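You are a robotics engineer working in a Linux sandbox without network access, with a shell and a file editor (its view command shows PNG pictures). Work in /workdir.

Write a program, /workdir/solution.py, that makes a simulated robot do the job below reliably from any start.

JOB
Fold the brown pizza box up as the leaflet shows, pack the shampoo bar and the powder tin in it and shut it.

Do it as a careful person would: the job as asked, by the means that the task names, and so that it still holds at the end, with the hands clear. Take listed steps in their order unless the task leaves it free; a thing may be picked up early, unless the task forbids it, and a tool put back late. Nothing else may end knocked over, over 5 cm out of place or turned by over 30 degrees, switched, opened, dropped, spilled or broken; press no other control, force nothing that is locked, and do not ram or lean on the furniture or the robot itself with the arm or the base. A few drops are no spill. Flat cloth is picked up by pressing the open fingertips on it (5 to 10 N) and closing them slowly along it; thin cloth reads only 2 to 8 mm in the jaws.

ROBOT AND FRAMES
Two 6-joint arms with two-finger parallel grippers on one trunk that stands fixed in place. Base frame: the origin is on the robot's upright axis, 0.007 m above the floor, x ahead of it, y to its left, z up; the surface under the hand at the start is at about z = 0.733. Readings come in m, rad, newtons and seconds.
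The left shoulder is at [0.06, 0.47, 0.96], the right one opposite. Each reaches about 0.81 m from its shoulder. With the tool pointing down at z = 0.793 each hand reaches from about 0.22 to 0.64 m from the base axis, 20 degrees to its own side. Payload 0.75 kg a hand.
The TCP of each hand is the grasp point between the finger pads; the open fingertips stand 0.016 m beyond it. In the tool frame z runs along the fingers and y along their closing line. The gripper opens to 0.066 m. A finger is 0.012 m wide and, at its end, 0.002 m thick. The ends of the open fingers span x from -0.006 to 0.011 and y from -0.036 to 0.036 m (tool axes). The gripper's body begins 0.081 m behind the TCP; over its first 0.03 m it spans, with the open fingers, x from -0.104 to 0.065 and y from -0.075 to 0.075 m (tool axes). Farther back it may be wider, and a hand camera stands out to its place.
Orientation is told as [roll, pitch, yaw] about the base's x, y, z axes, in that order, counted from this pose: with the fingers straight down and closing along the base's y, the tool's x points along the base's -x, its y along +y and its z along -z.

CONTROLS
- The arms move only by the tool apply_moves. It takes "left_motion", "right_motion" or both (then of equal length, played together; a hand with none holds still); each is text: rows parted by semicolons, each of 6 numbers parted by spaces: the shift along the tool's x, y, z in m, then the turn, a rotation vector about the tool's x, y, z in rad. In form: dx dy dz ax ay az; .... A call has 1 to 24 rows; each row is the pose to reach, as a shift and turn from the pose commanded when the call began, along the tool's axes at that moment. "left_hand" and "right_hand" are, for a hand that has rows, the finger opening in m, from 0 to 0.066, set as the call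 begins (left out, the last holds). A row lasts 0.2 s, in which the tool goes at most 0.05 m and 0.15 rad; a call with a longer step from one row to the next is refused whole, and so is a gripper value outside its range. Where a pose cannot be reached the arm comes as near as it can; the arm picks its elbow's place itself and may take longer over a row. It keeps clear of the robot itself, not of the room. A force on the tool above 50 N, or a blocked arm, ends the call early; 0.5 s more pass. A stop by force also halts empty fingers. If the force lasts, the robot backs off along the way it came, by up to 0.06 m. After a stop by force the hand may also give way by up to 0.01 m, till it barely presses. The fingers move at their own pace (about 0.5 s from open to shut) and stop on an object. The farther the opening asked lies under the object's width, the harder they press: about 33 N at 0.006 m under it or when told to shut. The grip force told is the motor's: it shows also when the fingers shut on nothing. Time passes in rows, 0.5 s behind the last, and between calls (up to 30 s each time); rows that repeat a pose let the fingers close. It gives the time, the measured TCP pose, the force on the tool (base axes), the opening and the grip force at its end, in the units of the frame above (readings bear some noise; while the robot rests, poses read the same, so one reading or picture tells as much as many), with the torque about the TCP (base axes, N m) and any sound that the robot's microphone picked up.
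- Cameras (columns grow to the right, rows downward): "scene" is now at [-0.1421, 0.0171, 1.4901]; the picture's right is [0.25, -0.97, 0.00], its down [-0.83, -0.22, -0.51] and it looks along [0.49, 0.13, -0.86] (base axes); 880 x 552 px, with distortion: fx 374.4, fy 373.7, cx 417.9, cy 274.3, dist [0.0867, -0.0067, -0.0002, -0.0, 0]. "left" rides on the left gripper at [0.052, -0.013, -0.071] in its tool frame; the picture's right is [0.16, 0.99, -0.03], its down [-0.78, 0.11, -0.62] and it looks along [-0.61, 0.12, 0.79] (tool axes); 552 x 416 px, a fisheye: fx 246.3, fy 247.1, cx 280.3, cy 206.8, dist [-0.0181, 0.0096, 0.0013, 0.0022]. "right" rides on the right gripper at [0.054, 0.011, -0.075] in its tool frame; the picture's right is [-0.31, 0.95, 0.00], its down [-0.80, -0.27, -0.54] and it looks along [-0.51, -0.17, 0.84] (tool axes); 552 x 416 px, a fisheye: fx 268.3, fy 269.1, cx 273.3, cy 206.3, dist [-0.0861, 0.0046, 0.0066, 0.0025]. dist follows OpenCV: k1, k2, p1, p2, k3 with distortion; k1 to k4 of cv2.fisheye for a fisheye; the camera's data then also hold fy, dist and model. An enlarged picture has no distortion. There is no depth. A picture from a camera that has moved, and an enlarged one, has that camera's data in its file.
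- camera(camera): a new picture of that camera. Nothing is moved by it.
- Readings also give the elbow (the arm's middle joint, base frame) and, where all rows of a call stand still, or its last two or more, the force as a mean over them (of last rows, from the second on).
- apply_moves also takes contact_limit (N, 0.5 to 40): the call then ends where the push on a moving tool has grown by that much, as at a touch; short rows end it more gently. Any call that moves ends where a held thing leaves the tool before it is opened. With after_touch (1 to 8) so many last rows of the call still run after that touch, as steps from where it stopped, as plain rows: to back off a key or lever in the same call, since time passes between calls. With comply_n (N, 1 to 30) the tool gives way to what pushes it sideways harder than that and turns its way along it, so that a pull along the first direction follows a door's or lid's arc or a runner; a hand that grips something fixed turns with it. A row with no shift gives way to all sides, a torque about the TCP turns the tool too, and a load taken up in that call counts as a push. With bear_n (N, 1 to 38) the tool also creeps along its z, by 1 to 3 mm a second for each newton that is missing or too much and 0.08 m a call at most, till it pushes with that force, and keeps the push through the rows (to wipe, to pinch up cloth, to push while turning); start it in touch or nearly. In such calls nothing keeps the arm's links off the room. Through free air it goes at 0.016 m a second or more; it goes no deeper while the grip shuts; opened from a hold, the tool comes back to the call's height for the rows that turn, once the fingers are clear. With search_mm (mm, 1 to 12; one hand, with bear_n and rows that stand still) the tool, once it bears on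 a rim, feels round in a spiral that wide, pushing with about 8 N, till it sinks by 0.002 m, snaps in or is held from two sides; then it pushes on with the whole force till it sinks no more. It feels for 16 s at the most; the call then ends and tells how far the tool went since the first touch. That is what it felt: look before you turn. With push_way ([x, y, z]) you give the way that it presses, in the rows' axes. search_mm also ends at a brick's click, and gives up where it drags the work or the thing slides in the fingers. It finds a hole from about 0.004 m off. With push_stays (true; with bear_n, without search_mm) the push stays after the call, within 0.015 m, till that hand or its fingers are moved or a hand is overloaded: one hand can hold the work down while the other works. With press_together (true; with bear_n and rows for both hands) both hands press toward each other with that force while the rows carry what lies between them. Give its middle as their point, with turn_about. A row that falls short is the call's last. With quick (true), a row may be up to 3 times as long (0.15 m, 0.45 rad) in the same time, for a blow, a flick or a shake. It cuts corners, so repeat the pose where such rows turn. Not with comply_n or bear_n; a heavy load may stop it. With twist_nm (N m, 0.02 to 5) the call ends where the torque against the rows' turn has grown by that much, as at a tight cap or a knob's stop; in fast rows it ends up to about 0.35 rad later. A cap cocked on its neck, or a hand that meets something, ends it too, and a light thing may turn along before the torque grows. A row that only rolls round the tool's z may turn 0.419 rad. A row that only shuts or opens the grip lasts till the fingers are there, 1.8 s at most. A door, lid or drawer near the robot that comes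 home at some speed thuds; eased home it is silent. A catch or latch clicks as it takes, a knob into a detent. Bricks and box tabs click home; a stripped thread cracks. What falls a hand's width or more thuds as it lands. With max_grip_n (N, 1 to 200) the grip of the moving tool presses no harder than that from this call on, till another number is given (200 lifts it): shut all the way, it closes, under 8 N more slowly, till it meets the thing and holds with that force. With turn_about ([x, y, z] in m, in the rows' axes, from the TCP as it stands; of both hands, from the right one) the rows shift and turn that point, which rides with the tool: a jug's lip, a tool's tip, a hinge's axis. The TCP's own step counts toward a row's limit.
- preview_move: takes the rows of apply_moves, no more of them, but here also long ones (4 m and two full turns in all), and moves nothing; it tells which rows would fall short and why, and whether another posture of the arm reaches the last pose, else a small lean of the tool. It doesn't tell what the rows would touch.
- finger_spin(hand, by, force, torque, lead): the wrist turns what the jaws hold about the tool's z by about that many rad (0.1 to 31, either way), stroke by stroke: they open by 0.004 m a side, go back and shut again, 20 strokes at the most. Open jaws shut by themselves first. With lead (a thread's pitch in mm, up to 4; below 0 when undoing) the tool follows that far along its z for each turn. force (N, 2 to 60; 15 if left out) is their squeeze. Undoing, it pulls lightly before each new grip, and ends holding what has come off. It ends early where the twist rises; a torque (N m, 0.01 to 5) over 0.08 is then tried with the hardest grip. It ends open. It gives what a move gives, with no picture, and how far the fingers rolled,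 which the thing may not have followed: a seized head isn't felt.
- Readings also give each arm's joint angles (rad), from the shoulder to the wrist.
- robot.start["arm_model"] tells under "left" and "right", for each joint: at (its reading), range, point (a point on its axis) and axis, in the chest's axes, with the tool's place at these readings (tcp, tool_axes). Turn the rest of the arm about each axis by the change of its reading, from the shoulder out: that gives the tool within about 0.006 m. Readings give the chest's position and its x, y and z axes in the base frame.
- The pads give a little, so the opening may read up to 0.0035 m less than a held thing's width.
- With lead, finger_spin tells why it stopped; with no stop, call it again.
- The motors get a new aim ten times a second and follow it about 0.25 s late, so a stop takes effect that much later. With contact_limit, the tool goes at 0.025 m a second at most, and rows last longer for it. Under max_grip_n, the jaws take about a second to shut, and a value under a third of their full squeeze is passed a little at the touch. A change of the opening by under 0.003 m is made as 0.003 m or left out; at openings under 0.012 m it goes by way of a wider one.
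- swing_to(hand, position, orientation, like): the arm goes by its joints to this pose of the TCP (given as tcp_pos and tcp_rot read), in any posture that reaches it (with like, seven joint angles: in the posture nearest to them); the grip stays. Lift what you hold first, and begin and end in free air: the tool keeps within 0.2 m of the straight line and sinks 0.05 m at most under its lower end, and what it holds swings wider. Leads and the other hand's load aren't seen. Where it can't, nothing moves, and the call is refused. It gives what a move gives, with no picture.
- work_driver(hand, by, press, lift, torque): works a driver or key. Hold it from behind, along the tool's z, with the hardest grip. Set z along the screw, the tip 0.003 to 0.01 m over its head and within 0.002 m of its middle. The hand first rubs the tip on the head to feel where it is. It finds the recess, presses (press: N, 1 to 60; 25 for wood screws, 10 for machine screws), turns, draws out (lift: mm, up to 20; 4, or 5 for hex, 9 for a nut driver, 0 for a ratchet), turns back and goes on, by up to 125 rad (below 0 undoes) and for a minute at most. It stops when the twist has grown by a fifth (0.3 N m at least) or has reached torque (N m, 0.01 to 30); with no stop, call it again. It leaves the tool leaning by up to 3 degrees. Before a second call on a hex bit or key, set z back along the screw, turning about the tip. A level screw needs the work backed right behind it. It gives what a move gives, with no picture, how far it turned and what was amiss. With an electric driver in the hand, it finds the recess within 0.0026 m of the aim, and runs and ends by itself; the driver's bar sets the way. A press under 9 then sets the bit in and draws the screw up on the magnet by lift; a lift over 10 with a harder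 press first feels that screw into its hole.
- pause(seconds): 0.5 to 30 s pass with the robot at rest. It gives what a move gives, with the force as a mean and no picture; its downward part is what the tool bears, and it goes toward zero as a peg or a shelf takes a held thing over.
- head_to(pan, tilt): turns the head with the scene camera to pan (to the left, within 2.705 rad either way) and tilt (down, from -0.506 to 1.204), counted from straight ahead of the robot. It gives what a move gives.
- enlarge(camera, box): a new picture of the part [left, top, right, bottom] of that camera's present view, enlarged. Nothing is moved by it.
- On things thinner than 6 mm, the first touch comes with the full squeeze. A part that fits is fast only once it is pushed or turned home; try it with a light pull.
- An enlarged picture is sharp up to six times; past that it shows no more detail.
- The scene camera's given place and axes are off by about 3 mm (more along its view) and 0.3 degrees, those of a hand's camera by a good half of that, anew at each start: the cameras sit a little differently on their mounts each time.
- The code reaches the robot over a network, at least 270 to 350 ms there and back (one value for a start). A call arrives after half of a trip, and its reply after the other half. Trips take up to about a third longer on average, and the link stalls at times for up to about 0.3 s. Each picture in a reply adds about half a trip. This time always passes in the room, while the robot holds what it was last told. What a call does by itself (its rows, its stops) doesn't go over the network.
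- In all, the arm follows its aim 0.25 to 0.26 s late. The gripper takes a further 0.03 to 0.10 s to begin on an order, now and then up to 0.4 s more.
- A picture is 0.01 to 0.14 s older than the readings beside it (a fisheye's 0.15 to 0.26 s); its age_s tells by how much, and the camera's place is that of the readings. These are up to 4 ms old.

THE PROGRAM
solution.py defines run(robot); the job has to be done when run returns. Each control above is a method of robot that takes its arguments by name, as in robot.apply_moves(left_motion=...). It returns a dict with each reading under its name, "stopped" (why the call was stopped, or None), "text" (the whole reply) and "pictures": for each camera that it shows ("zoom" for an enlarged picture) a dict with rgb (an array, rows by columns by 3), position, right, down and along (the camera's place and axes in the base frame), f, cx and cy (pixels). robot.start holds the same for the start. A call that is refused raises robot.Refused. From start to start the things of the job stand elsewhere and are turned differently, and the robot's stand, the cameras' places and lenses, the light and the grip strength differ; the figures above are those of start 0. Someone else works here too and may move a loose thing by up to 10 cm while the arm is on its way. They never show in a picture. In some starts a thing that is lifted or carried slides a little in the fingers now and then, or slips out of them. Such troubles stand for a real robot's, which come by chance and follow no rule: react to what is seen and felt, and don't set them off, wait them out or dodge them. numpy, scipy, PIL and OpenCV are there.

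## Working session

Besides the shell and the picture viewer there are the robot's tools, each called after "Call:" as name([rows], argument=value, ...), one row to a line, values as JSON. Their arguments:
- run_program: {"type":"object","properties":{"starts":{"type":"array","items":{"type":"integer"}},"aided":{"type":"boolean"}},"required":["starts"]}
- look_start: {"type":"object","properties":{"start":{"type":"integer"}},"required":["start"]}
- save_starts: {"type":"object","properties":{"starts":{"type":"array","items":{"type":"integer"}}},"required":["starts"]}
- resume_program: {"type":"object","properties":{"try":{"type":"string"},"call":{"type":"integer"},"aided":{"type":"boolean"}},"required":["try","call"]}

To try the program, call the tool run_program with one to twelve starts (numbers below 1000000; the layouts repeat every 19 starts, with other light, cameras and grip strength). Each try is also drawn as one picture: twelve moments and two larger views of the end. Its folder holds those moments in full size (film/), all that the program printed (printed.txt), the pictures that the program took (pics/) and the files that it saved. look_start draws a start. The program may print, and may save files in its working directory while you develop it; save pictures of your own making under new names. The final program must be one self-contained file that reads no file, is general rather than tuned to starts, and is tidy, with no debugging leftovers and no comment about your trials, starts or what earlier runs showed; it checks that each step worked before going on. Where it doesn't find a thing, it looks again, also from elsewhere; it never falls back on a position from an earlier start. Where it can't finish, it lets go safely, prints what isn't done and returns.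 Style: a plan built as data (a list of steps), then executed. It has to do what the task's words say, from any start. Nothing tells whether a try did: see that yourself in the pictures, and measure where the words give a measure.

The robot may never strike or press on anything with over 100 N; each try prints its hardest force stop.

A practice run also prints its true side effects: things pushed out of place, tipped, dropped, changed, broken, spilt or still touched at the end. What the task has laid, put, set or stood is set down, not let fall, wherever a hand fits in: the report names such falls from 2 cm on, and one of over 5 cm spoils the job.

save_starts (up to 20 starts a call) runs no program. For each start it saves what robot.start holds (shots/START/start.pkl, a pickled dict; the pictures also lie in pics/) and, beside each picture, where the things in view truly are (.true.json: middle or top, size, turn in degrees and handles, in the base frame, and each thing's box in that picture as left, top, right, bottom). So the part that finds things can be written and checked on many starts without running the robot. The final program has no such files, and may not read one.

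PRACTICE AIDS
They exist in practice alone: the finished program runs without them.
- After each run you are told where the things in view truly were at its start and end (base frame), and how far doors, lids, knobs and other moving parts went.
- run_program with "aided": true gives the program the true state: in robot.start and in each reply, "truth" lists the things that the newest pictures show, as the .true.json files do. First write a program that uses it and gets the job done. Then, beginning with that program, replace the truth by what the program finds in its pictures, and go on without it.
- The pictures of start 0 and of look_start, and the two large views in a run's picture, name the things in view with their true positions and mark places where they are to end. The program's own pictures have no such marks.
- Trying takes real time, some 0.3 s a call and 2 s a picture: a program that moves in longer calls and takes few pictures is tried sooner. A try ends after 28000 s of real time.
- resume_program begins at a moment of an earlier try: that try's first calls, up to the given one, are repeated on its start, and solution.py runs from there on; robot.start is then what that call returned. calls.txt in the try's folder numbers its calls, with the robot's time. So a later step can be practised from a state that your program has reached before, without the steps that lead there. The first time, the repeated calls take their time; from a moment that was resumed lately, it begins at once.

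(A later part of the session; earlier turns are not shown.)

```bash
cd /workdir && cat src/50_job.py src/70_pack.py src/90_plan.py
```

```text
# ---------------------------------------------------------------------- looking and calibrating

BENCH = np.array([420, -50, 742.])
HEAD_POSES = ((0, 0.95), (-0.4, 0.85), (0.4, 0.85))
GOOD_LIKENESS, FINE_LIKENESS = 0.6, 0.87
OVER_WALLS = 80
KEPT_BEND = 0.62
ARM_PLAY = np.repeat([0.5, 0.12], 3)

Sighting = namedtuple('Sighting', 'arm joints hand scale')


class Job:
    """The robot and what is known of the work."""

    def __init__(self, robot):
        self.link = Link(robot)
        self.arms = self.left, self.right = self.link.left, self.link.right
        self.head_poses = itertools.cycle(HEAD_POSES)
        self.scene_fix, self.calibrated = np.eye(4), False
        self.box = self.overview = self.stand = self.goal = None
        self.clutter, self.bends, self.goods, self.picks = np.empty((0, 3)), {}, {}, []

    def level(self, height):
        return self.box.place[2, 3] + height

    def lifted(self, place, height=OVER_WALLS):
        return shifted(place, max(0, self.level(height) - place[2, 3]) * Z)

    def expect(self, angles):
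        self.box = self.box.folded(angles)

    def overbend(self, crease, usual):
        """How far to bend a crease so that it rests upright, going by how it sprang back before."""
        if crease in self.bends and self.box.angles[crease] > 70:
            usual = self.bends[crease] + (90 - self.box.angles[crease]) / KEPT_BEND
        self.bends[crease] = min(usual, 174)
        return self.bends[crease]

    def view(self, picture, fix):
        axes = np.stack([picture[key] for key in ('right', 'down', 'along')], axis=1)
        place = pose(np.array(picture['position']) * 1000, Rotation.from_matrix(axes).as_matrix())
        screens = [PLATE, *self.left.screens(), *self.right.screens()]
        return View(picture['rgb'], fix @ place, picture, screens)

    def picture(self, camera):
        return self.link.call('camera', camera=camera)['pictures'][camera]

    def hand_view(self, arm):
        hand = shifted(arm.tip, arm.drop * Z) @ arm.mount
        return self.view(self.picture(arm.name), hand @ inverse(arm.reading))

    def survey(self):
        self.overview = self.view(self.picture('scene'), self.scene_fix)
        return self.overview

    def turn_head(self):
        pan, tilt = next(self.head_poses)
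        self.link.call('head_to', pan=pan, tilt=tilt)
        self.survey()

    def close_up(self, points, margin=14):
        """An enlarged picture of the scene that takes in the given points."""
        pixels, size = self.overview.project(points), self.overview.size
        low, high = pixels.min(axis=0) - margin, pixels.max(axis=0) + margin
        half = np.clip(max((high - low) / size), 1 / 6, 1) * size / 2
        middle = np.clip((low + high) / 2, half, size - half)
        frame = [int(edge) for edge in (*(middle - half), *(middle + half))]
        reply = self.link.call('enlarge', camera='scene', box=frame)
        return self.view(reply['pictures']['zoom'], self.scene_fix)

    def close_up_around(self, middle, reach):
        return self.close_up(middle + np.r_[reach, 0] * [(-1, -1, 0), (-1, 1, 0), (1, 0, 0)], 4)

    def box_view(self):
        return self.close_up(self.box.outline())

    def seek(self, turns):
        """Finds the box roughly, wherever on the bench it is."""
        middle = np.r_[BENCH[:2], self.box.place[2, 3]]
        plan = self.survey().from_above(middle, (400, 800), 4)
        box = searched(self.box, plan, turns)
        self.box = fitted(searched(box, plan, (-2, 0, 2)), self.overview, reaches=(5, 3, 2))

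    def look(self, ranges=None):
        """Measures where the box stands, and the given creases within their ranges of angles."""
        ranges, freedoms = ranges or {}, SLIDING if self.calibrated else LEVEL
        wall, lid = self.box.angles['back wall'], self.box.angles['lid']
        if wall > 0:
            ranges = {'back wall': (wall - 20, min(wall + 15, 90)), 'lid': (lid - 4, lid + 4), **ranges}
        for _ in range(3):
            view = self.box_view()
            box = fitted(self.box, view, freedoms)
            for _ in range(2):
                box = measured(box, view, freedoms, ranges)
                if likeness(box, view) > FINE_LIKENESS:
                    break
            if likeness(box, view) > GOOD_LIKENESS:
                self.box = box
                return box
            self.seek(range(-48, 49, 4))
        raise Trouble('the box is not to be made out')


def find_blank(job):
    job.turn_head()
    for arm in job.arms:
        arm.settle()
        arm.park()
    job.box = Box(pose(BENCH))
    job.seek(range(-180, 180, 4))
    job.look()


def certainty(blank, view, hand):
    """A matrix that scales an error of the hand's pose by how surely its camera would show it."""
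    edges = visible_edges(blank, view)
    points = carry(inverse(hand), blank.edge_points(edges.chosen, edges.flat))
    slopes = edges.weights * np.array([
        np.sum((view.project(carry(hand @ nudge(step), points)) - edges.pixels) * edges.normals, 1)
        for step in np.eye(6)])
    doubt = np.linalg.inv(slopes @ slopes.T + 1e-4 * np.eye(6)) + np.diag(ARM_PLAY ** 2)
    return np.linalg.cholesky(np.linalg.inv(doubt)).T


def viewpoints(job, arm, count=8):
    """Poses from which the hand's camera sees the blank well, in very different postures."""
    camera = job.view(job.link.robot.start['pictures'][arm.name], inverse(arm.first_reading))
    choices = []
    for x, y, height, forward, outward, spin in np.random.default_rng(0).uniform(
            (320, -330, 70, -25, -5, -160), (410, 150, 190, 10, 45, 160), (1000, 6)):
        place = pose((x, y, job.box.place[2, 3] + height),
                     upright(forward, -arm.sense * outward, spin))
        joints = arm.joints_for(place)
        if arm.leeway(place) > 0.25 and joints[4] * np.cos(joints[3]) > 0.3 and len(choices) < 300:
            view = camera.moved(place @ camera.place, [PLATE, (place, hand_blocks(WIDE_OPEN))])
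            choices.append((np.linalg.det(certainty(job.box, view, place)), joints))
    if len(choices) < 4 * count:
        raise Trouble(f'the {arm.name} hand has no good view of the blank')
    choices.sort(key=lambda choice: -choice[0])
    postures = np.array([joints for _, joints in choices[:len(choices) // 4]])
    chosen = [postures[0]]
    while len(chosen) < count:
        apart = np.linalg.norm((postures[:, None] - chosen) * (2, 2, 2, 2, 2, 1), axis=2)
        chosen.append(postures[apart.min(axis=1).argmax()])
    return [arm.pose_at(joints) for joints in sorted(chosen, key=lambda joints: joints[5])]


def solve_offsets(job, sightings, blank):
    """Fits the arms' joint offsets, their cameras' mounts and the blank's pose to the sightings.

    Returns the blank's pose and by how many standard errors each sighting disagrees.
    """
    spread = np.r_[np.tile(np.repeat([0.02, 0.05, 1.5, 0.2], 3), 2), 15, 15, 10, 1]

    def adopt(numbers):
        numbers = numbers * spread
        for arm, own in zip(job.arms, numbers[:24].reshape(2, 12)):
            arm.offsets, arm.mount = own[:6], nudge(own[6:])
        return blank @ pose(numbers[24:27], turn(numbers[27] * Z))

    def misses(numbers):
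        place = adopt(numbers)
        return np.concatenate([
            scale @ difference(place @ hand, arm.pose_at(joints + arm.offsets) @ arm.mount)
            for arm, joints, hand, scale in sightings] + [numbers])

    result = least_squares(misses, np.zeros(28), loss='soft_l1', f_scale=2, max_nfev=20)
    return adopt(result.x), np.sqrt(np.mean(result.fun[:-28].reshape(-1, 6) ** 2, axis=1))


def calibrate(job):
    """Uses the flat blank as a target to bring both arms and the scene camera into agreement."""
    before = blank = job.look()
    sightings, misses = [], [np.inf]
    for arm in (job.right, job.left):
        for place in viewpoints(job, arm):
            arm.travel(place, grip=WIDE_OPEN)
            arm.settle()
            view, hand = job.hand_view(arm), arm.tip @ arm.mount
            guesses = blank, searched(blank, view, (-4, 0, 4), FLOATING)
            seen = max((fitted(guess, view, FLOATING, (), (24, 16, 10, 6, 3, 2))
                        for guess in guesses), key=lambda box: support(box, view))
            if support(seen, view) > 20 and likeness(seen, view) > GOOD_LIKENESS:
                sightings.append(Sighting(arm, arm.joints_for(arm.reading),
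                                          inverse(seen.place) @ hand, certainty(seen, view, hand)))
                found, misses = solve_offsets(job, sightings, before.place)
                blank = blank.moved(found)
        arm.park()
    view = job.box_view()
    drift = np.abs(difference(before.place, fitted(before, view).place)).max()
    fewest = min(sum(sighting.arm is arm for sighting in sightings) for arm in job.arms)
    job.calibrated = drift < 1 and fewest >= 5 and np.median(misses) < 3
    if job.calibrated:
        apparent = fitted(before, view, FLOATING, (), (8, 4, 3, 2))
        job.scene_fix = blank.place @ inverse(apparent.place) @ job.scene_fix
        job.box = blank
        job.survey()


# -------------------------------------------------------------------------------------- packing
# A grasp is the hand's pose in a good's axes; a slot is a good's x and y in the box's axes.

Kind = namedtuple('Kind', 'finder turns slots')
GOODS = {
    'bar': Kind(find_bar, (0, 180), list(itertools.product((-25, 25), (12, -6, -24)))),
    'tin': Kind(find_tin, range(0, 360, 15), list(itertools.product((-33, 33), (22, 5, -15, -34))))}
ROOM_INSIDE = ((-72, -73), (72, 62))
CARRYING = 70


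def rim(thing, height):
    """Points round a thing at some height; one as wide as it is long is round."""
    ring = np.stack([cos(np.arange(0, 360, 3)), sin(np.arange(0, 360, 3))], axis=1)
    if thing.size[0] > thing.size[1]:
        ring /= np.abs(ring).max(axis=1, keepdims=True)
    return carry(thing.place, np.insert(ring * thing.size / 2, 2, height, axis=1))


def find_goods(job):
    """Looks for both goods all over the bench, then closely where each seems to be."""
    job.goods = {}
    for y in (150, -150):
        middle, reach = np.array([440, y, job.level(0)]), np.array([250, 330])
        view = job.close_up_around(middle, reach)
        for name, kind in GOODS.items():
            rough = None if name in job.goods else kind.finder(view, middle, reach)
            if rough is not None:
                close = kind.finder(job.close_up(rim(rough, 0)), rough.place[:3, 3], (70, 70))
                job.goods.update({} if close is None else {name: close})
        if len(job.goods) == len(GOODS):
            return


def obstacles(job, name):
    """Points on top of what may be in the hand's way: box, tray, goods, clutter and robot."""
    middle, reach = job.goods[name].place[:3, 3], np.array([195, 195])
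    view = job.close_up_around(middle, reach)
    points = outlines(job.box, view, middle, reach, TRAY_RIM, 1.5)
    tray = find_tray(points, middle)
    beyond = (np.abs(carry(inverse(tray.place), points)[:, :2]) > tray.size / 2 + 20).any(axis=1)
    plate = PLATE[1][1, 0] * (1, 0, 1) + np.mgrid[-75:16:30, -200:201:20, 15:16].reshape(3, -1).T
    return np.vstack([job.box.outline(), rim(tray, TRAY_RIM), plate + middle * Y,
                      *(points[beyond][::12] + height * Z for height in (35, 70)),
                      *(rim(good, GOODS_TOP) for other, good in job.goods.items() if other != name)])


def free_slots(job, name):
    others = [rim(good, 0) for other, good in job.goods.items() if other != name]
    return [slot for slot in GOODS[name].slots if all(
        np.linalg.norm(points - carry(job.box.place, (*slot, 0)), axis=1).min() > 28
        for points in others)]


def plan_carry(job, name):
    """The hand, and its poses at the good and in the box, that leave most room all the way."""
    good, turns, points = job.goods[name], GOODS[name].turns, obstacles(job, name)
    slots = [job.box.at((*slot, 0), turn(90 * Z)) for slot in free_slots(job, name)]
    tilts = [swung((0, 2.8 * angle, 0), angle * X) for angle in (-11, 11)]
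    low, high = hand_blocks(min(good.size[1] + 10, WIDE_OPEN))

    def ease(arm, place):
        """1 where joints and hand have all the room they need, 0 where either has none."""
        room = min(1, arm.leeway(place) / 0.2)
        if room < 0:
            return -np.inf
        local = carry(inverse(place), points)[:, None]
        return min(room, np.maximum(low - local, local - high).max(axis=2).min() / 5)

    def failures(place):
        return sum(np.abs(difference(place, tried)).max() < 8 for tried in job.picks)

    def best(arm, places):
        rated = [(ease(arm, place) - 3 * abs(place[2, 1]) - failures(place) / 2, place)
                 for place in places]
        return sorted(rated, key=lambda entry: -entry[0])[:12]

    plans = []
    for arm, lean, height in itertools.product(job.arms, (0, 14, -14, 25, -25, 35, -35), (9, 16)):
        grasps = [pose(height * Z, leaning(angle, lean)) for angle in turns]
        picks = best(arm, [good.place @ grasp @ tilt
                           for grasp in grasps for tilt in (np.eye(4), *tilts)])
        puts = best(arm, [slot @ grasp for grasp in grasps for slot in slots if picks[0][0] > -5])
        for (at_pick, pick), (at_put, put) in itertools.product(picks, puts):
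            effort = (abs(turn_of(put @ inverse(pick))[2]) + 3 * abs(lean)) / 900 + height / 12
            plans.append((min(at_pick, at_put) - effort, arm, pick, put))
    for rating, arm, pick, put in sorted(plans, key=lambda plan: -plan[0]):
        ends = [job.lifted(place, CARRYING) for place in (pick, put)]
        if rating > -5 and min(map(arm.leeway, subdivided([ends], 30, 5)[0])) > 0.03:
            job.picks.append(pick)
            return arm, inverse(good.place) @ pick, inverse(job.box.place) @ put
    raise Trouble(f'neither hand can carry the {name} to the box')


def set_down(job, arm, place):
    arm.move(job.lifted(place, CARRYING), stride=15)
    arm.move(shifted(place, 8 * Z), place, stride=12, rows=3)
    arm.move(push=-2 * Z, rows=2)
    arm.move(grip=arm.opening + 9, push=NO_PUSH, rows=3)
    arm.move(job.lifted(arm.aim), stride=15)


def pack(job, name):
    """Takes a good from wherever it lies and sets it down in the box."""
    clear_view(job)
    job.look()
    find_goods(job)
    if name not in job.goods:
        job.turn_head()
        raise Trouble(f'the {name} is not in sight')
    arm, grasp, put = plan_carry(job, name)
    good = job.goods[name]
    arm.hop(job.lifted(good.place @ grasp, CARRYING), job.level(230), good.size[1] + 14)
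    seen = GOODS[name].finder(job.hand_view(arm), good.place[:3, 3], (70, 70))
    if seen is None or np.linalg.norm(seen.place[:3, 3] - good.place[:3, 3]) > 15:
        raise Trouble(f'the {name} is no longer where it was')
    pick = min((seen.place @ swung((0, 0, 0), angle * Z) @ grasp for angle in (0, 180)),
               key=lambda place: np.linalg.norm(difference(arm.aim, place)[3:]))
    arm.move(job.lifted(pick, CARRYING), shifted(pick, 20 * Z), pick, stride=12)
    arm.move(grip=0, squeeze=15, rows=6)
    if abs(arm.opening - seen.size[1]) > 14:
        raise Trouble(f'the {name} is not between the fingers')
    width, home = arm.opening, pick
    try:
        arm.move(job.lifted(pick, CARRYING), job.lifted(job.box.place @ put, CARRYING), stride=20)
        if arm.opening < width - 12:
            raise Trouble(f'the {name} has slipped out of the fingers')
        put = job.look().place @ put
        home = put if arm.leeway(put) > 0 else pick
    finally:
        if arm.opening > width - 12:
            set_down(job, arm, home)


def packed(name):
    """A check that a good lies in the box, clear of the lid's way and leaving room for the next."""
    def check(job):
        clear_view(job)
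        job.look()
        find_goods(job)
        if name not in job.goods:
            return False
        outline = carry(inverse(job.box.place), rim(job.goods[name], 0))[:, :2]
        return (np.clip(outline, *ROOM_INSIDE) == outline).all() and bool(free_slots(job, 'tin'))
    return check


# ------------------------------------------------------------------------------------- the plan
# A step is tried until its check passes. If it never does, work goes back to the step named in
# `setback`, and from there on whatever no longer passes its check is done again.

Step = namedtuple('Step', 'name action arguments check prepare tries setback',
                  defaults=[None, 4, None])
MOST_SETBACKS = 4


def blank_found(job):
    return job.box is not None


def calibrated(job):
    return job.calibrated


def folded_to(crease, least, span=(0, 115), others=()):
    """A check that a crease, looked for within a span of angles, rests at no less than one."""
    return lambda job: job.look({**dict(others), crease: span}).angles[crease] >= least


def side_upright(side):
    return folded_to(f'{side} side', 72, (45, 110), {f'{side} {end} ear': (-45, 4) for end in ENDS})


def ear_in(side, end):
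    return folded_to(f'{side} {end} ear', 62, (-45, 115), {f'{side} side': (66, 96)})


def standing_at(stand):
    return lambda job: slide_box(job, stand)


PLAN = [
    Step('find the flat box', find_blank, (), blank_found),
    Step('calibrate on it', calibrate, (), calibrated),
    Step('raise the far side', raise_side, ('far',), folded_to('far side', 52), tow_blank),
    Step('crease the far side', crease_side, ('far',), side_upright('far'),
         standing_at(SIDE_STAND)),
    Step('raise the near side', raise_side, ('near',), folded_to('near side', 52),
         standing_at(SIDE_STAND)),
    Step('crease the near side', crease_side, ('near',), side_upright('near'),
         standing_at(SIDE_STAND)),
    *(Step(f'fold the {side} {end} ear in', fold_ear, (side, end, tilt),
           ear_in(side, end), standing_at(EAR_STAND))
      for side, end, tilt in (('far', 'front', 6), ('far', 'back', 0),
                              ('near', 'front', -18), ('near', 'back', 0))),
    Step('raise the front wall', raise_front, (), folded_to('front wall', 28, (0, 100)),
         standing_at(EAR_STAND)),
    Step('roll and lock the front wall', lock_front, (), front_locked, roll_front),
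    Step('raise the back wall', raise_back_wall, (), folded_to('back wall', 22, (0, 70))),
    Step('fold the near wing', fold_lid_panel, ('near wing', (-104, -228), -5, (90, 90), 108),
         folded_to('near wing', 40), standing_at(WING_STAND)),
    Step('fold the far wing', fold_lid_panel, ('far wing', (104, -228), 5, (65, 65), 108),
         folded_to('far wing', 35), standing_at(PACKING_STAND)),
    *(Step(f'crease the {side} wing', crease_wing, (side,), folded_to(f'{side} wing', 85),
           standing_at(PACKING_STAND), tries=6) for side in SIDES),
    Step('raise the back wall anew', raise_back_wall, (), folded_to('back wall', 22, (0, 70)),
         clear_view),
    Step('fold the flap', fold_lid_panel, ('flap', (0, -286), 0, (None, 20), 119),
         folded_to('flap', 45), standing_at(PACKING_STAND)),
    Step('see that the front wall holds', clear_view, (), front_locked,
         standing_at(PACKING_STAND), tries=1, setback='roll and lock the front wall'),
    *(Step(f'pack the {name}', pack, (name,), packed(name), tries=6) for name in GOODS),
    Step('crease the lid', crease_lid, (), folded_to('lid', 23, (0, 70)),
         standing_at(PACKING_STAND)),
    Step('shut the lid', press_lid, (), stays_shut, tuck_flap, tries=3),
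]


def let_go(job):
    """Opens both hands and draws them back from whatever they touch, as far as they will go."""
    def ease_off(arm):
        spread = (WIDE_OPEN - arm.opening) / 2 * abs(arm.aim[2, 1])
        arm.move(shifted(arm.aim, (3 + spread) * Z), push=NO_PUSH, rows=3)

    def open_wide(arm):
        arm.move(grip=WIDE_OPEN, rows=3)

    def draw_back(arm):
        arm.travel(shifted(arm.aim @ pose(-50 * Z), 25 * Z))

    def rise(arm):
        arm.travel(job.lifted(arm.aim, 200))

    for arm in (job.right, job.left):
        low = job.box is not None and arm.aim[2, 3] < job.level(250)
        for stage in [ease_off, open_wide, draw_back, rise] * int(low) + [Arm.unwind, Arm.settle]:
            with contextlib.suppress(Trouble):
                stage(arm)


def perform(job, step, begun):
    """Does a step until its check passes. One that was begun before may be done already."""
    for _ in range(step.tries):
        before = job.box
        try:
            if begun and step.check(job):
                return True
            if step.prepare:
                step.prepare(job)
            step.action(job, *step.arguments)
            if step.check(job):
                return True
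            print(f'Trying to {step.name}: the check did not pass.')
        except (Trouble, ValueError, cv2.error) as trouble:
            print(f'Trying to {step.name}: {trouble}.')
            let_go(job)
            job.box, begun = before and job.box.folded(before.angles), True
    return False


def run(robot):
    job, names = Job(robot), [step.name for step in PLAN]
    index = furthest = setbacks = 0
    while index < len(PLAN):
        step, furthest = PLAN[index], max(index, furthest)
        if perform(job, step, begun=index < furthest):
            index += 1
        elif step.setback and setbacks < MOST_SETBACKS:
            index, setbacks = names.index(step.setback), setbacks + 1
        else:
            let_go(job)
            print('Not done:', '; '.join(names[index:]) + '.')
            return
    print('The box is folded, packed and shut.')
```

```bash
cd /workdir && sed -n 1,345p src/60_fold.py
```

```text
# ------------------------------------------------------------------------------ room to work in
# A stand is where on the bench the box is best worked on. It tells where along the box's y the
# work lies, the best x, y and heading for that point, how much of a departure from each matters
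# alike, and how much free bench the work needs toward the far side, the front and the back.

Stand = namedtuple('Stand', 'focus best tolerance reach')
FLAT_STAND = Stand(0, (390, -160, 0), (30, 70, 20), (140, 185, 70))
SIDE_STAND = Stand(-92, (398, -277, 3), (10, 45, 9), (126, 195, 85))
EAR_STAND = Stand(0, (362, -185, 3), (12, 30, 6), (122, 197, 50))
ROLLING_STAND = Stand(0, (372, -175, 3), (10, 25, 7), (135, 110, 50))
WING_STAND = Stand(0, (378, -45, 4), (7, 45, 3), (124, 104, 85))
PACKING_STAND = Stand(0, (368, -45, 3), (10, 38, 6), (153, 104, 155))
NOTCH, NOTCH_MOUTH, BLANK_MIDDLE = np.array([(97, -134, 0), (116, -144, 0), (0, -60, 0)])


def clutter(job):
    """Points on the outlines of all else that is on the bench, and of the bench itself.

    Those that the box has come to hide are kept from the last look.
    """
    middle, reach = np.array([440, -180, job.level(0)]), np.array([201, 480])
    view = job.close_up_around(middle, reach)
    return np.vstack([outlines(job.box, view, middle, reach, 0, 3),
                      job.clutter[veiled(job.box, view, job.clutter, middle[2])]])


def misfit(job, stand, place):
    """How far a pose is from a stand, and how deep it takes box and hands into the clutter."""
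    far, front, back = stand.reach
    room = half_planes(np.array([(-95, front), (far - 35, front), (far, front - 60),
                                 (far, -340), (80, -340), (-95, -back)]))
    depths = (room[2] - carry(inverse(place), job.clutter)[:, :2] @ room[:2]).min(axis=1)
    spot = np.r_[carry(place, stand.focus * Y)[:2], heading(place[:, 0])]
    return (depths.max(initial=0) / 5) ** 2 + np.sum(((spot - stand.best) / stand.tolerance) ** 2)


def stand_place(job, stand):
    """The pose nearest to a stand at which the box and the hands keep clear of the clutter."""
    steps = np.mgrid[-1.5:2.1:0.5, -5:1.1:0.25, -2.5:2.6:0.5].reshape(3, -1).T
    return min((pose((x, y, job.level(0)), turn(angle * Z)) @ pose(-stand.focus * Y)
                for x, y, angle in stand.best + stand.tolerance * steps),
               key=lambda place: misfit(job, stand, place))


def pin(job, arm, point, axes, force, opening=WIDE_OPEN):
    """Holds the box down by setting both fingertips on one of its points."""
    place = job.box.at(point, axes)
    if arm.push.any() and np.linalg.norm(difference(arm.aim, place)[:3]) < 6:
        arm.move(rows=3)
        return
    unpin(job, arm)
    arm.hop(shifted(place, 25 * Z), job.level(OVER_WALLS), opening)
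    place = job.look().at(point, axes)
    arm.move(shifted(place, 25 * Z), shifted(place, 8 * Z), place, stride=8)
    arm.move(push=-force * Z, rows=4)
    if point[2] == CARD:
        arm.gauge()
        arm.move()


def unpin(job, arm):
    if arm.push.any():
        arm.move(push=NO_PUSH, rows=3)
        arm.move(shifted(arm.aim, 6 * Z), job.lifted(arm.aim), stride=15, rows=2)


def clear_view(job):
    for arm in job.arms:
        unpin(job, arm)
        if arm.aim[2, 3] < job.level(230):
            arm.travel(job.lifted(arm.aim, 230))
        arm.park()


def choose_goal(job, stand):
    clear_view(job)
    job.look()
    job.clutter = clutter(job)
    job.stand, job.goal = stand, stand_place(job, stand)


def strain(job, place):
    """Above zero if a blank's far side is too far off or too crowded to be pried up."""
    from_hand = np.abs(carry(inverse(place), job.clutter)[:, :2] - (105, -35))
    crowding = np.sort(np.r_[np.full(10, -np.inf), ((50, 95) - from_hand).min(axis=1)])[-10]
    return max(job.right.stretch(place @ pose((100, 0, 60), upright(0, 0, 90))) - 565, crowding)


def towed(place, shift, steps=6):
    """Where a blank ends that is drawn along by its notch: it swings round as it trails."""
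    for _ in range(steps):
        notch, middle = carry(place, [NOTCH, BLANK_MIDDLE])
        swing = np.cross(notch - middle, shift / steps) / (np.sum((notch - middle) ** 2) + 135 ** 2)
        place = shifted(swung(notch, np.degrees(swing)) @ place, shift / steps)
    return place


def tow_blank(job):
    """Hooks the fingers between the far wing and ear and draws the far side within reach."""
    arm = job.right

    def cost(shift):
        place = towed(job.box.place, shift)
        overreach = arm.stretch(pose(carry(place, NOTCH), leaning(azimuth, 8))) - 570
        return misfit(job, FLAT_STAND, place) + max(0, strain(job, place) / 4 + 5, overreach) ** 2

    for slack in (0, 4, 8, 12):
        choose_goal(job, FLAT_STAND)
        if strain(job, job.box.place) < slack:
            return
        azimuth = heading(arm.shoulder - carry(job.box.place, NOTCH))
        axes = arm.roomiest([leaning(azimuth, lean) for lean in (8, 16, 24, 32)],
                            carry(job.box.place, [NOTCH_MOUTH]))
        arm.hop(pose(carry(job.box.place, NOTCH_MOUTH + 25 * Z), axes), job.level(OVER_WALLS), 0)
        mouth, notch = (pose(point, axes) for point in carry(job.look().place, [NOTCH_MOUTH, NOTCH]))
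        shift = min((job.box.way(turn(angle * Z) @ X) * length
                     for angle in range(150, 271, 10) for length in range(20, 161, 14)), key=cost)
        arm.move(shifted(mouth, 25 * Z), shifted(mouth, 6 * Z), mouth, stride=8)
        arm.move(notch, push=2 * unit(notch[:3, 3] - mouth[:3, 3]) - 2.5 * Z, rows=5)
        arm.move(push=2.5 * (unit(shift) - Z), rows=2)
        arm.move(pose(notch[:3, 3] + shift, leaning(azimuth, 8)), stride=8)
        job.box = job.box.moved(towed(job.box.place, shift))
        unpin(job, arm)


def take_wall(job, grasp, flare=(0, 0, 0)):
    """The right hand grips a wall from above, whose top may lean out by twice the flare."""
    arm, wide = job.right, shifted(grasp, flare)
    arm.hop(job.lifted(job.box.place @ wide, 68), job.box.outline()[:, 2].max() + 30, 50)
    place = job.look().place
    arm.move(job.lifted(place @ wide, 68), place @ wide, stride=15)
    arm.grip_card(place @ grasp, rows=5)


def leave_wall(job):
    job.right.move(grip=44, push=NO_PUSH, rows=3)
    job.right.move(job.lifted(job.right.aim))


def at_goal(job, slack=1):
    miss = difference(job.goal, job.look().place)
    return np.linalg.norm(miss[:2]) < 9 * slack and abs(miss[5]) < 3.5 * slack


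def take_side(job, side, tilt=0, spin=90):
    """The right hand grips a raised side; returns its pose in the box's axes."""
    grasp = pose((SIDES[side] * HALF_WIDTH, -35 - tilt, 13), upright(0, tilt, spin))
    take_wall(job, grasp, 7 * SIDES[side] * X)
    return grasp


def bring_to_goal(job, grasp):
    job.right.move(job.goal @ grasp, stride=10, swivel=2)
    job.box = job.box.moved(job.goal)


def slide_box(job, stand):
    """Slides the box to a stand by a raised side, unless it stands well enough already."""
    if job.stand == stand and at_goal(job, slack=1.7):
        return
    choose_goal(job, stand)
    for slack in (1, 1, 1.4, 2, 3):
        if at_goal(job, slack) or misfit(job, stand, job.box.place) < 1.3:
            return
        distant = job.box.place[0, 3] > 425 and job.box.angles['near side'] > 60
        bring_to_goal(job, take_side(job, 'near' if distant else 'far'))
        leave_wall(job)
    raise Trouble('the box does not stay where it is put')


# ------------------------------------------------------------------------------ sides and ears
# A pry suits a side that rests below some angle. It tells where along the crease the jaws bite,
# how far beyond it the inner fingertip is set down and comes to rest, and the forces at work.

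Pry = namedtuple('Pry', 'below along landing out touch force bite narrowest')
PRIES = (Pry(14, -92, -4, 3, 8, 22, 20, 34), Pry(30, 0, -7, -6, 12, 12, 10, 30),
         Pry(180, 0, -7, -6, 10, 10, 16, 0))


def astride(box, panel, out, height, lean, opening):
    """The pose of jaws across the crease of a side, from the place of their inner fingertip.

    That tip is `out` beyond the crease and the hand leans outward by `lean`. Where it would come
    into line with the forearm, it also leans along the crease.
    """
    point, axis = CREASES[panel]
    outward, tilt = np.cross(Z, axis), turn(-lean * axis)
    bearing = heading(HALF_WIDTH * X - carry(inverse(box.place), SHOULDERS['right']))
    skew = np.clip(0.66 * (27 - bearing), 0, 22) * panel.startswith('far')
    inner = outward * (point @ outward + out) + (height + 5.5 * sin(skew)) * Z
    return box.at(inner + tilt @ outward * opening / 2, tilt @ upright(0, skew, 90))


def as_felt(box, arm):
    """The box, shifted by as much as the hand that pins it has come to rest beside its aim."""
    return box.moved(shifted(box.place, arm.miss * (1, 1, 0)))


def pry(job, panel, lean):
    """Bends a lying side a little further up; tells whether the jaws have shut on its faces.

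    One fingertip pins the card at the crease while the other bites the free edge and rocks
    upward. A flat side needs a hard bite, so the first tip then sits in the slit beside an ear.
    """
    arm, angle = job.right, job.box.angles[panel]
    _, along, landing, out, touch, force, bite, narrowest = next(
        stage for stage in PRIES if angle < stage.below)
    box, span = job.box.moved(job.box.at(along * Y)), WALL * cos(min(angle, 70)) - out - 1
    wide = span + 8 + out - landing
    arm.move(*(astride(box, panel, landing, height + WALL * sin(angle), lean, wide)
               for height in (24, 12)), grip=wide, stride=15, rows=2)
    arm.move(astride(box, panel, landing, 12, lean, wide), stride=15)
    arm.move(astride(box, panel, landing, CARD, lean, wide), stride=3)
    arm.move(push=-touch * Z, rows=3)
    arm.gauge()
    if narrowest:
        arm.move(astride(box, panel, out, CARD, lean, span), grip=narrowest, squeeze=4 + bite / 5,
                 rows=7)
        box, span = as_felt(box, arm), arm.opening
        arm.move(astride(box, panel, out, CARD, lean, span), push=-force * Z, rows=2)
    arm.move(astride(box, panel, out, CARD, lean, span if narrowest else span / 2),
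             grip=narrowest, squeeze=bite, rows=3 if narrowest else 6)
    if arm.opening > 12:
        span, leans = arm.opening, np.linspace(lean, -42, 24)
        arm.move(*(astride(box, panel, out, CARD, lean, span) for lean in leans),
                 push=-min(force, 14) * Z)
        lean = leans[-1] + 9
        arm.move(astride(box, panel, out, CARD, lean, arm.opening), push=-8 * Z, rows=3)
    if 0.6 < arm.opening < 12:
        return True
    span = arm.opening + 4
    arm.move(astride(box, panel, out, CARD, lean, span), grip=span, push=NO_PUSH, rows=2)
    arm.move(shifted(arm.aim, 8 * Z), rows=2)
    arm.move(astride(box, panel, -6, 55, 0, wide), grip=wide, rows=6)
    return False


def raise_side(job, side):
    """Pries a side off the table until it can be gripped, and bends it past upright."""
    arm, panel = job.right, f'{side} side'
    arm.hop(astride(job.look(), panel, -6, 60, 0, 60), job.level(OVER_WALLS), WIDE_OPEN)
    for lean in (2, 3, 3.7, 2.5, 1.5, 3.3, 1, 4.3, 2, 2.5, 3):
        flat = job.look({panel: (0, 110)}).angles[panel] < 8
        if pry(job, panel, lean if flat else 0):
            break
    else:
        raise Trouble('it does not come off the table')
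    arm.move(astride(job.box, panel, -4, 4, 0, CARD), push=-5 * Z, rows=3)
    job.expect({panel: 90})
    box = job.look({panel: (0, 120)})
    arm.grip_card(astride(box, panel, -1.5, 4, 0, CARD), rows=4)
    arm.move(astride(box, panel, -3, 4, -41, CARD), swivel=3)
    arm.move(astride(box, panel, -1.5, 5, 5, CARD), push=NO_PUSH, swivel=4.5)
    arm.move(astride(box, panel, -15, 8, 0, 44), grip=44, rows=3)
    arm.move(job.lifted(arm.aim))
    job.expect({panel: 68})


def bend_over(arm, box, panel, angles, most_lean, most_force):
    """With its jaws astride a half-raised panel, the hand bends it through the given angles.

    One fingertip pins the card to the table beside the crease while the other does the bending.
    """
    width, inside, force = np.ptp(PANELS[panel].outline[:, 0]), 38, 16

    def bend(angle):
        lean = np.interp(angle, (76, 88, 109), (3, 16, most_lean))
        out, up, _ = turn((angle - lean) * Z) @ (width, -1.5, 0) + turn(-lean * Z) @ (inside, -1.5, 0)
        opening = max(out - 0.087 * up,
                      (inside * sin(angle) + 1.5 * cos(angle) + 1.5) / sin(angle - lean))
        arm.move(astride(box, panel, -inside, CARD, -lean, opening), grip=opening - 2.5,
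                 push=-force * Z, rows=3)

    arm.move(*(astride(box, panel, -inside, height, -3, WIDE_OPEN) for height in (9, CARD)), rows=3)
    arm.move(push=-force * Z, rows=3)
    box = as_felt(box, arm)
    for angle in angles:
        force = np.clip(force + 28 - np.linalg.norm(arm.told('contact_force')), 6, most_force)
        bend(angle)
    force = min(force, 12)
    for angle in np.linspace(angles[-1] - 9, 78, 5):
        bend(angle)
    arm.move(astride(box, panel, -inside, 8, 0, 60), grip=60, push=NO_PUSH, rows=2)


def crease_side(job, side):
    """Bends a side so far over the base that it springs back to upright."""
    arm, panel = job.right, f'{side} side'
    arm.hop(astride(job.box, panel, -33, 70, 0, WIDE_OPEN), job.level(OVER_WALLS), WIDE_OPEN)
    box = job.look()
    arm.move(*(astride(box, panel, -33, height, 0, WIDE_OPEN) for height in (70, 14)), stride=15)
    bend_over(arm, box, panel, np.linspace(78, 138 + 3 * SIDES[side], 7), 47, 20)
    arm.move(astride(box, panel, -28, OVER_WALLS, 0, 60))
    job.expect({panel: 80})


def hold_blank(job, across):
    """The left hand holds the blank down by its front edge, to one side of the middle."""
    point = np.array([28 if across > 0 else -40, 166, CARD])
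    azimuths = heading(job.box.way(Y)) + np.array([0, -8, 8, -16, 16])
    axes = job.left.roomiest([leaning(azimuth, 38) for azimuth in azimuths],
                             carry(job.box.place, [point - 30 * Z, point + 25 * Z]))
    pin(job, job.left, point, job.box.place[:3, :3].T @ axes, 16, 56)


def fold_ear(job, side, end, tilt):
    """Grips an ear from above and turns it so far in that it springs back to a right angle.

    The hand is tilted along the ear by as much as keeps it clear of the other hand.
    """
    arm, panel, across, along = job.right, f'{side} {end} ear', SIDES[side], ENDS[end]

    def grasp(angle, height=28):
        outward = np.array([-across * sin(angle), along * cos(angle), 0])
        return job.box.at((across * HALF_WIDTH, along * EAR_CREASE, height) + 42 * outward,
                          turn(heading(-across * outward) * Z) @ upright(tilt, 0, 0))

    start = job.box.angles[panel]
    arm.travel(with_axes(job.box.at((0, -30, OVER_WALLS)), arm.aim))
    hold_blank(job, -across)
    arm.travel(with_axes(arm.aim, grasp(start)))
    arm.hop(grasp(start, 64), job.level(64), 44)
    job.look()
    top = job.overbend(panel, 155)
    arm.move(grasp(start, 64), grasp(start), stride=15)
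    arm.grip_card(squeeze=12, rows=6)
    arm.move(*map(grasp, np.linspace(start, top, 24)), swivel=7.5)
    arm.move(*map(grasp, np.linspace(top, 92, 11)), swivel=7.5)
    arm.move(grip=30, rows=3)
    arm.move(grasp(100, 64))
    job.expect({panel: 85})


# ------------------------------------------------------------------------ front and back walls

TABS = 2
CLEAR_OF_FRONT = (-22, -90)


def on_inner_wall(wall, roll, reach):
    """A point on the outside of the inner wall, near its near end and `reach` from its crease."""
    frame = Box(np.eye(4)).folded({'front wall': wall, 'roll': roll}).frames()['inner wall']
    return carry(frame, (-50, ROLL_CREASE + reach, -CARD / 2))
```

```bash
cd /workdir && sed -n 346,700p src/60_fold.py
```

```text
def raise_front(job):
    """The right hand tips the blank by its near side; the left gets under the front wall.

    As the wall comes up, the box is slid toward the left hand into the room that this frees.
    """
    left, right, opening = job.left, job.right, 34
    goal = stand_place(job, ROLLING_STAND)
    axes = left.roomiest([leaning(azimuth, 42, 90) for azimuth in (90, 82, 75, 100, 110)],
                         np.linspace(carry(job.box.place, (-50, 180, 10)),
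                                     carry(goal, (-50, 50, 80)), 8))

    def scoop(point, place=None):
        place = job.box.place if place is None else place
        return pose(carry(place, point) - axes[:, 1] * opening / 2, axes)

    unpin(job, left)
    take_side(job, 'near', *CLEAR_OF_FRONT)
    left.hop(scoop((-50, 200, 40)), job.level(OVER_WALLS), opening)
    start = job.look().place
    held = right.aim
    right.move(shifted(held, 14 * Z), rows=3)
    left.move(scoop((-50, 194, 40)), scoop((-50, 192, 8)))
    left.move(scoop((-50, 188, 1.5)), rows=3)
    left.move(scoop((-50, 164, 1.5)), stride=5)
    job.link.play(Stroke(left, [scoop(on_inner_wall(15, 8, 32))]), Stroke(right, [held], -4 * Z),
                  stride=6)
    left.move(*(scoop(on_inner_wall(*stage)) for stage in ((28, 10, 30), (45, 10, 26))), stride=8)
    places = [start @ nudge(difference(start, goal) * share) for share in (0.4, 0.75, 1, 1)]
    job.link.play(Stroke(left, [scoop(on_inner_wall(wall, 10, 26), place)
                                for wall, place in zip((58, 70, 82, 90), places)]),
                  Stroke(right, [place @ inverse(start) @ held for place in places]),
                  stride=7, swivel=1.7)
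    job.box = job.box.moved(goal).folded({'front wall': 45})
    left.move(scoop((-50, 105, 95)), scoop((-50, 135, 120)), stride=12)
    leave_wall(job)


def turn_over(job):
    """The left hand turns the inner wall over the ears and holds it down there.

    The right hand holds each side upright in turn, so that its ear slips in under the fold.
    """
    left, wall, roll = job.left, job.box.angles['front wall'], job.box.angles['roll']

    def finger(wall, roll, reach=33, short=0):
        overhang = (46 - reach) * max(0, cos(wall + 2 * roll))
        return job.box.at(on_inner_wall(wall, roll, reach) + (-5, overhang + short, 0),
                          leaning(np.interp(wall, (55, 90), (92, 130)), 35))

    def press(depth):
        left.move(finger(90, 45, 28), push=-3 * Z, stride=5)
        left.move(shifted(left.aim, -depth * Z), push=-4 * Z, rows=4)

    start, end = (wall, roll, 33 - roll / 2), (90, max(roll, 12), 33 - roll / 2)
    left.hop(job.lifted(finger(*start, 25), 115), job.level(130), 0)
    left.move(finger(*start, 25), stride=15)
    left.move(*(finger(*stage, 3) for stage in np.linspace(start, end, 10)), stride=10)
    left.move(finger(90, max(roll, 28), 34), push=job.box.way((0, -2, -1)), stride=5)
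    press(4)
    job.bends['roll'] = 45
    job.expect({'front wall': 90, 'roll': 40, 'far front ear': 104, 'near front ear': 90,
                'near side': 84, 'far side': 82})
    leave_wall(job)
    take_side(job, 'far', *CLEAR_OF_FRONT)
    job.right.move(push=-4 * Z, rows=2)
    left.move(finger(90, 38, 28), push=NO_PUSH, rows=4)
    press(10)


def catch_fold(job):
    """The left hand takes the turned-over wall astride and holds it upright."""
    left, wall, roll = job.left, job.box.angles['front wall'], job.box.angles['roll']

    def saddle(wall, offset):
        return job.box.at(on_inner_wall(wall, roll, 0) + offset, leaning(102, 42, 90))

    left.hop(saddle(wall, (-5, 30, 45)), job.level(130), 44)
    left.move(*(saddle(angle, (-5, -5, -2)) for angle in np.linspace(wall, 88, 6)), stride=10)
    left.move(saddle(92, (-5, -9, -12)), grip=34, push=-8 * Z, rows=5)


def roll_front(job):
    """Gets the left hand to hold the front wall upright with its inner wall over the ears."""
    job.stand, job.goal = ROLLING_STAND, stand_place(job, ROLLING_STAND)
    bring_to_goal(job, take_side(job, 'near', *CLEAR_OF_FRONT))
    job.right.move(push=-4 * Z, rows=2)
    job.expect({'near side': 90, 'roll': KEPT_BEND * job.bends.get('roll', 3)})
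    rolled = job.look({'front wall': (15, 92)}).angles['roll'] > 42
    (catch_fold if rolled else turn_over)(job)
    job.expect({'front wall': 88, 'roll': 54, 'far front ear': 90, 'near front ear': 90,
                'near side': 90, 'far side': 89})
    leave_wall(job)


def lock_front(job):
    """The right hand squeezes the rolled wall together; the left presses its tabs home.

    The jaws shut on a slant, which lifts the tabs over the floor instead of wedging them on it.
    """
    left, right = job.left, job.right

    def clamp(y, height, lean=0):
        return job.box.at((45, y, height), upright(14, lean, 0))

    def on_top(y, height):
        return job.box.at((-52, y, height), leaning(138, 40))

    right.hop(clamp(10, OVER_WALLS, -10), job.level(OVER_WALLS), 54)
    job.look()
    right.move(clamp(71, 80, 12))
    right.move(clamp(71, 42, 12), stride=7)
    right.move(clamp(62, 33, 8), grip=33, rows=4)
    right.move(clamp(63, 26), rows=3)
    left.move(shifted(left.aim, 30 * Z), on_top(58, 72), push=NO_PUSH, stride=10)
    left.move(on_top(58, 47), stride=6)
    for slant, first, meanwhile, last in ((6, 18, 10, 26), (8, 25, 20, 31), (10, 30, 4, 34)):
        left.move(push=-first * Z, rows=3)
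        right.move(clamp(66, 11, -slant), grip=27, push=-2 * Z, rows=4)
        right.move(clamp(69, 11, -slant), grip=20, rows=3)
        left.move(push=-meanwhile * Z, rows=2)
        right.move(clamp(73, 13, 2), grip=0, push=NO_PUSH, rows=8)
        job.bends['roll'] = 90
        if 5 < right.opening < 12:
            right.move(clamp(73, 12), grip=0, squeeze=8, push=-7 * Z, rows=3)
            left.move(push=-last * Z, rows=8)
        if job.link.clicks >= TABS:
            break
    leave_wall(job)
    left.move(push=-28 * Z, rows=12)
    unpin(job, left)
    clear_view(job)


def front_locked(job):
    """A check that both tabs have clicked and that the front wall stays upright by itself."""
    shut, sprung = ({'front wall': angle, 'roll': angle} for angle in (90, KEPT_BEND * 90))
    if job.link.clicks < TABS:
        return False
    job.expect(shut)
    seen, view = job.look({'front wall': (15, 92), 'roll': (50, 90)}), job.box_view()
    holds = seen.angles['front wall'] > 73 or support(seen.folded(shut), view) > support(seen, view)
    job.expect(shut if holds else sprung)
    job.link.clicks *= holds
    return holds


def raise_back_wall(job):
    """Holding the front wall, tips the box up onto its back wall and down again."""
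    arm, grasp = job.right, pose((0, 73, 18), upright(0, 0, 0))
    take_wall(job, grasp)
    bring_to_goal(job, grasp)
    tipped = [job.box.place @ swung((0, -HALF_LENGTH, CARD / 2), angle * X) @ grasp
              for angle in np.linspace(0, 93, 24)]
    arm.move(*tipped, push=-4 * Z)
    arm.move(*tipped[::-1], push=NO_PUSH)
    job.expect({'back wall': 33, 'lid': 3})
    leave_wall(job)
    clear_view(job)


# -------------------------------------------------------------------------------------- the lid

def brace(job):
    """The left hand holds the box down by the top of its front wall."""
    if not job.left.push.any():
        pin(job, job.left, (0, 66, 51), upright(0, 50, -90), 18)


def behind_lid(job, target, opening):
    """Brings the right hand round the raised lid to a pose behind it."""
    arm, box = job.right, job.box
    if carry(inverse(box.place), arm.aim[:3, 3])[1] > -140 or arm.aim[2, 3] > job.level(250):
        arm.travel(job.lifted(arm.aim, 250), box.at((-40, -320, 250), upright(0, -40, 0)))
    edge = carry(inverse(box.place) @ box.frames()['lid'], (0, FLAP_CREASE - 45, 0))[1] - 35
    ends = [shifted(place, box.way(Y) * min(0, edge - carry(inverse(box.place), place[:3, 3])[1]))
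            for place in (arm.aim, target)]
    arm.travel(*ends, target, grip=opening)
    arm.settle()


def fold_lid_panel(job, panel, point, slant, lifts, top):
    """Grips a wing or the flap by its faces and bends it over, with the lid at the given lifts."""
    arm, back = job.right, np.array([sin(slant), -cos(slant), 0])

    def grasp(lift, angle, short=0):
        frame = job.box.folded({'back wall': lift, panel: angle}).frames()[panel]
        return frame @ pose(np.r_[point, 0] + short * back, pointing(-back, Z))

    def sweep(start, end, count):
        arm.move(*(grasp(*stage) for stage in np.linspace(start, end, count)), swivel=7.5)

    brace(job)
    rest, start = job.box.angles['back wall'], job.box.angles[panel]
    low = max(rest, 38)
    behind_lid(job, with_axes(grasp(rest, start, 55), grasp(low, start)), 50)
    rest = job.look().angles['back wall']
    arm.move(*(with_axes(grasp(rest, start, short), grasp(low, start)) for short in (55, 0)),
             stride=15)
    arm.grip_card(grasp(low, start), squeeze=15, rows=7)
    sweep((low, start), (lifts[0] or low, start), 10)
    sweep((lifts[0] or low, start), (lifts[1], top), 22)
    sweep((lifts[1], top), (rest + 3, top / 2), 14)
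    arm.move(grip=34, rows=3)
    arm.move(grasp(rest + 3, top / 2, 60 if panel == 'flap' else 110))
    job.expect({panel: top / 2})


def crease_wing(job, side):
    """Presses the lid to the table and bends a wing so far that it springs back to upright."""
    arm, panel, radius = job.right, f'{side} wing', 130

    def under_hand(lift):
        return job.box.moved(job.box.at(-(HALF_LENGTH + radius * cos(lift)) * Y))

    def over_lid(lift, height=12):
        return astride(under_hand(lift), panel, -31, radius * sin(lift) + height, 0, WIDE_OPEN)

    brace(job)
    arm.hop(over_lid(job.box.angles['back wall'], 70), job.box.outline()[:, 2].max() + 45, WIDE_OPEN)
    lifts = np.linspace(job.look().angles['back wall'], 0, 5)
    top = job.overbend(panel, 167 + 2 * SIDES[side])
    arm.move(over_lid(lifts[0], 70), *map(over_lid, lifts), stride=15)
    bend_over(arm, under_hand(0), panel, np.linspace(58, top, 11), 30, 24 + 4 * SIDES[side])
    arm.move(over_lid(0, OVER_WALLS))
    job.expect({panel: 90, 'back wall': 2, 'lid': 0})


def lid_frames(box, swing, flap=0):
    """The panels' frames with the lid swung by an angle from lying flat: 180 is shut."""
    wall = min(swing, 90)
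    return box.folded({'back wall': wall, 'lid': swing - wall, 'flap': flap}).frames()


def crease_lid(job):
    """Pushes the lid over from behind, after which it stands about upright."""
    arm, spin = job.right, 90 + 1.4 * min(0, heading(job.box.way(X)))

    def push(swing, short=0):
        off = CARD / 2 + np.interp(swing, (60, 100, 180), (5, 3, 1)) + short
        point = carry(lid_frames(job.box, swing)['lid'], (0, LID_CREASE - 95, -off))
        return pose(point, job.box.way(upright(0, -np.interp(swing, (50, 180), (80, 10)), spin)))

    brace(job)
    start = job.box.angles['back wall'] + job.box.angles['lid']
    behind_lid(job, push(start, 14), 60)
    job.look()
    arm.move(*map(push, np.linspace(start - 2, 152, 24)))
    arm.move(*map(push, np.linspace(152, 70, 17)))
    job.expect({'back wall': 48, 'lid': 28})


def at_front(job, y, height):
    return job.box.at((0, y, height), upright(0, 55, -90))


def lid_swing(box):
    return box.angles['back wall'] + box.angles['lid']


def flap_inside(box):
    swing = lid_swing(box)
    return swing > 167 and box.angles['flap'] > np.interp(swing, (170, 177), (64, 45))


def tuck_flap(job):
    """The right hand brings back wall and lid over while the left tucks the flap in."""
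    left, right = job.left, job.right

    def straddle(swing, short=0):
        behind = job.box.at((0, -80, 35))[:3, 3]
        line = carry(lid_frames(job.box, swing)['lid'],
                     np.linspace((0, LID_CREASE - 20, -2.5), (0, LID_CREASE - 70, -2.5), 200))
        on_lid = line[np.abs(np.linalg.norm(line - behind, axis=1) - 60).argmin()]
        axes = pointing(np.cross(on_lid - behind, job.box.way(X)), on_lid - behind)
        return pose((behind + on_lid) / 2 - short * job.box.way(Y), axes)

    def on_flap(swing, flap):
        point = carry(lid_frames(job.box, swing, flap)['flap'], (0, FLAP_CREASE - 20, -3.5))
        return with_axes(pose(point), at_front(job, 0, 0))

    if flap_inside(job.box):
        return
    brace(job)
    right.travel(straddle(125, 80), grip=60)
    right.settle()
    job.look()
    right.move(straddle(125, 50), *map(straddle, np.linspace(125, 155, 8)), stride=8)
    left.move(push=NO_PUSH, rows=3)
    left.move(at_front(job, 80, 58))
    for bend in (118, 126, 134):
        left.move(at_front(job, 120, 65), at_front(job, 120, 125))
        job.expect({'back wall': 88, 'lid': 60})
        box = job.look({'lid': (30, 95), 'flap': (-20, 92)})
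        if flap_inside(box):
            return
        if lid_swing(box) < 138:
            raise Trouble('the lid is caught on a wall')
        lag, bends = np.clip(155 - lid_swing(box), 0, 14), np.linspace(24, bend, 12)
        ajar, swings = 159 - lag / 2, np.linspace(155, 167 + lag, 10)
        left.move(shifted(on_flap(ajar, bends[0]), 10 * Z))
        left.move(*(on_flap(ajar, flap) for flap in bends), push=job.box.way((0, -2.5, -1)))
        job.link.play(Stroke(left, [on_flap(swing, bend) for swing in np.linspace(ajar, 169, 10)]),
                      Stroke(right, list(map(straddle, swings)), job.box.way((0, 3, -2))))
        left.move(at_front(job, 90, 68), push=NO_PUSH, stride=6)
        right.move(push=-2 * Z)
        left.move(at_front(job, 125, 85))
        job.expect({'back wall': 87, 'lid': 82, 'flap': 92})
        if flap_inside(job.look({'flap': (0, 92)})):
            return
        right.move(*map(straddle, swings[::-1]), push=NO_PUSH)
    raise Trouble('the flap does not go in')


def press_lid(job):
    """Presses the lid home and gives its creases time to take the new shape."""
    left, right = job.left, job.right
    left.hop(at_front(job, 50, 92), job.level(100), WIDE_OPEN)
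    left.move(at_front(job, 52, 54), stride=6)
    left.move(push=-8 * Z, rows=4)
    if right.push.any():
        right.move(right.aim @ pose(-60 * Z), push=NO_PUSH)
    job.link.call('pause', seconds=10)
    clear_view(job)
    job.expect({crease: 90 for crease in job.box.angles if crease})


def stays_shut(job):
    job.link.call('pause', seconds=10)
    box = job.look({'lid': (20, 100), 'back wall': (40, 90), 'flap': (-25, 90)})
    return lid_swing(box) > 176 and flap_inside(box)
```

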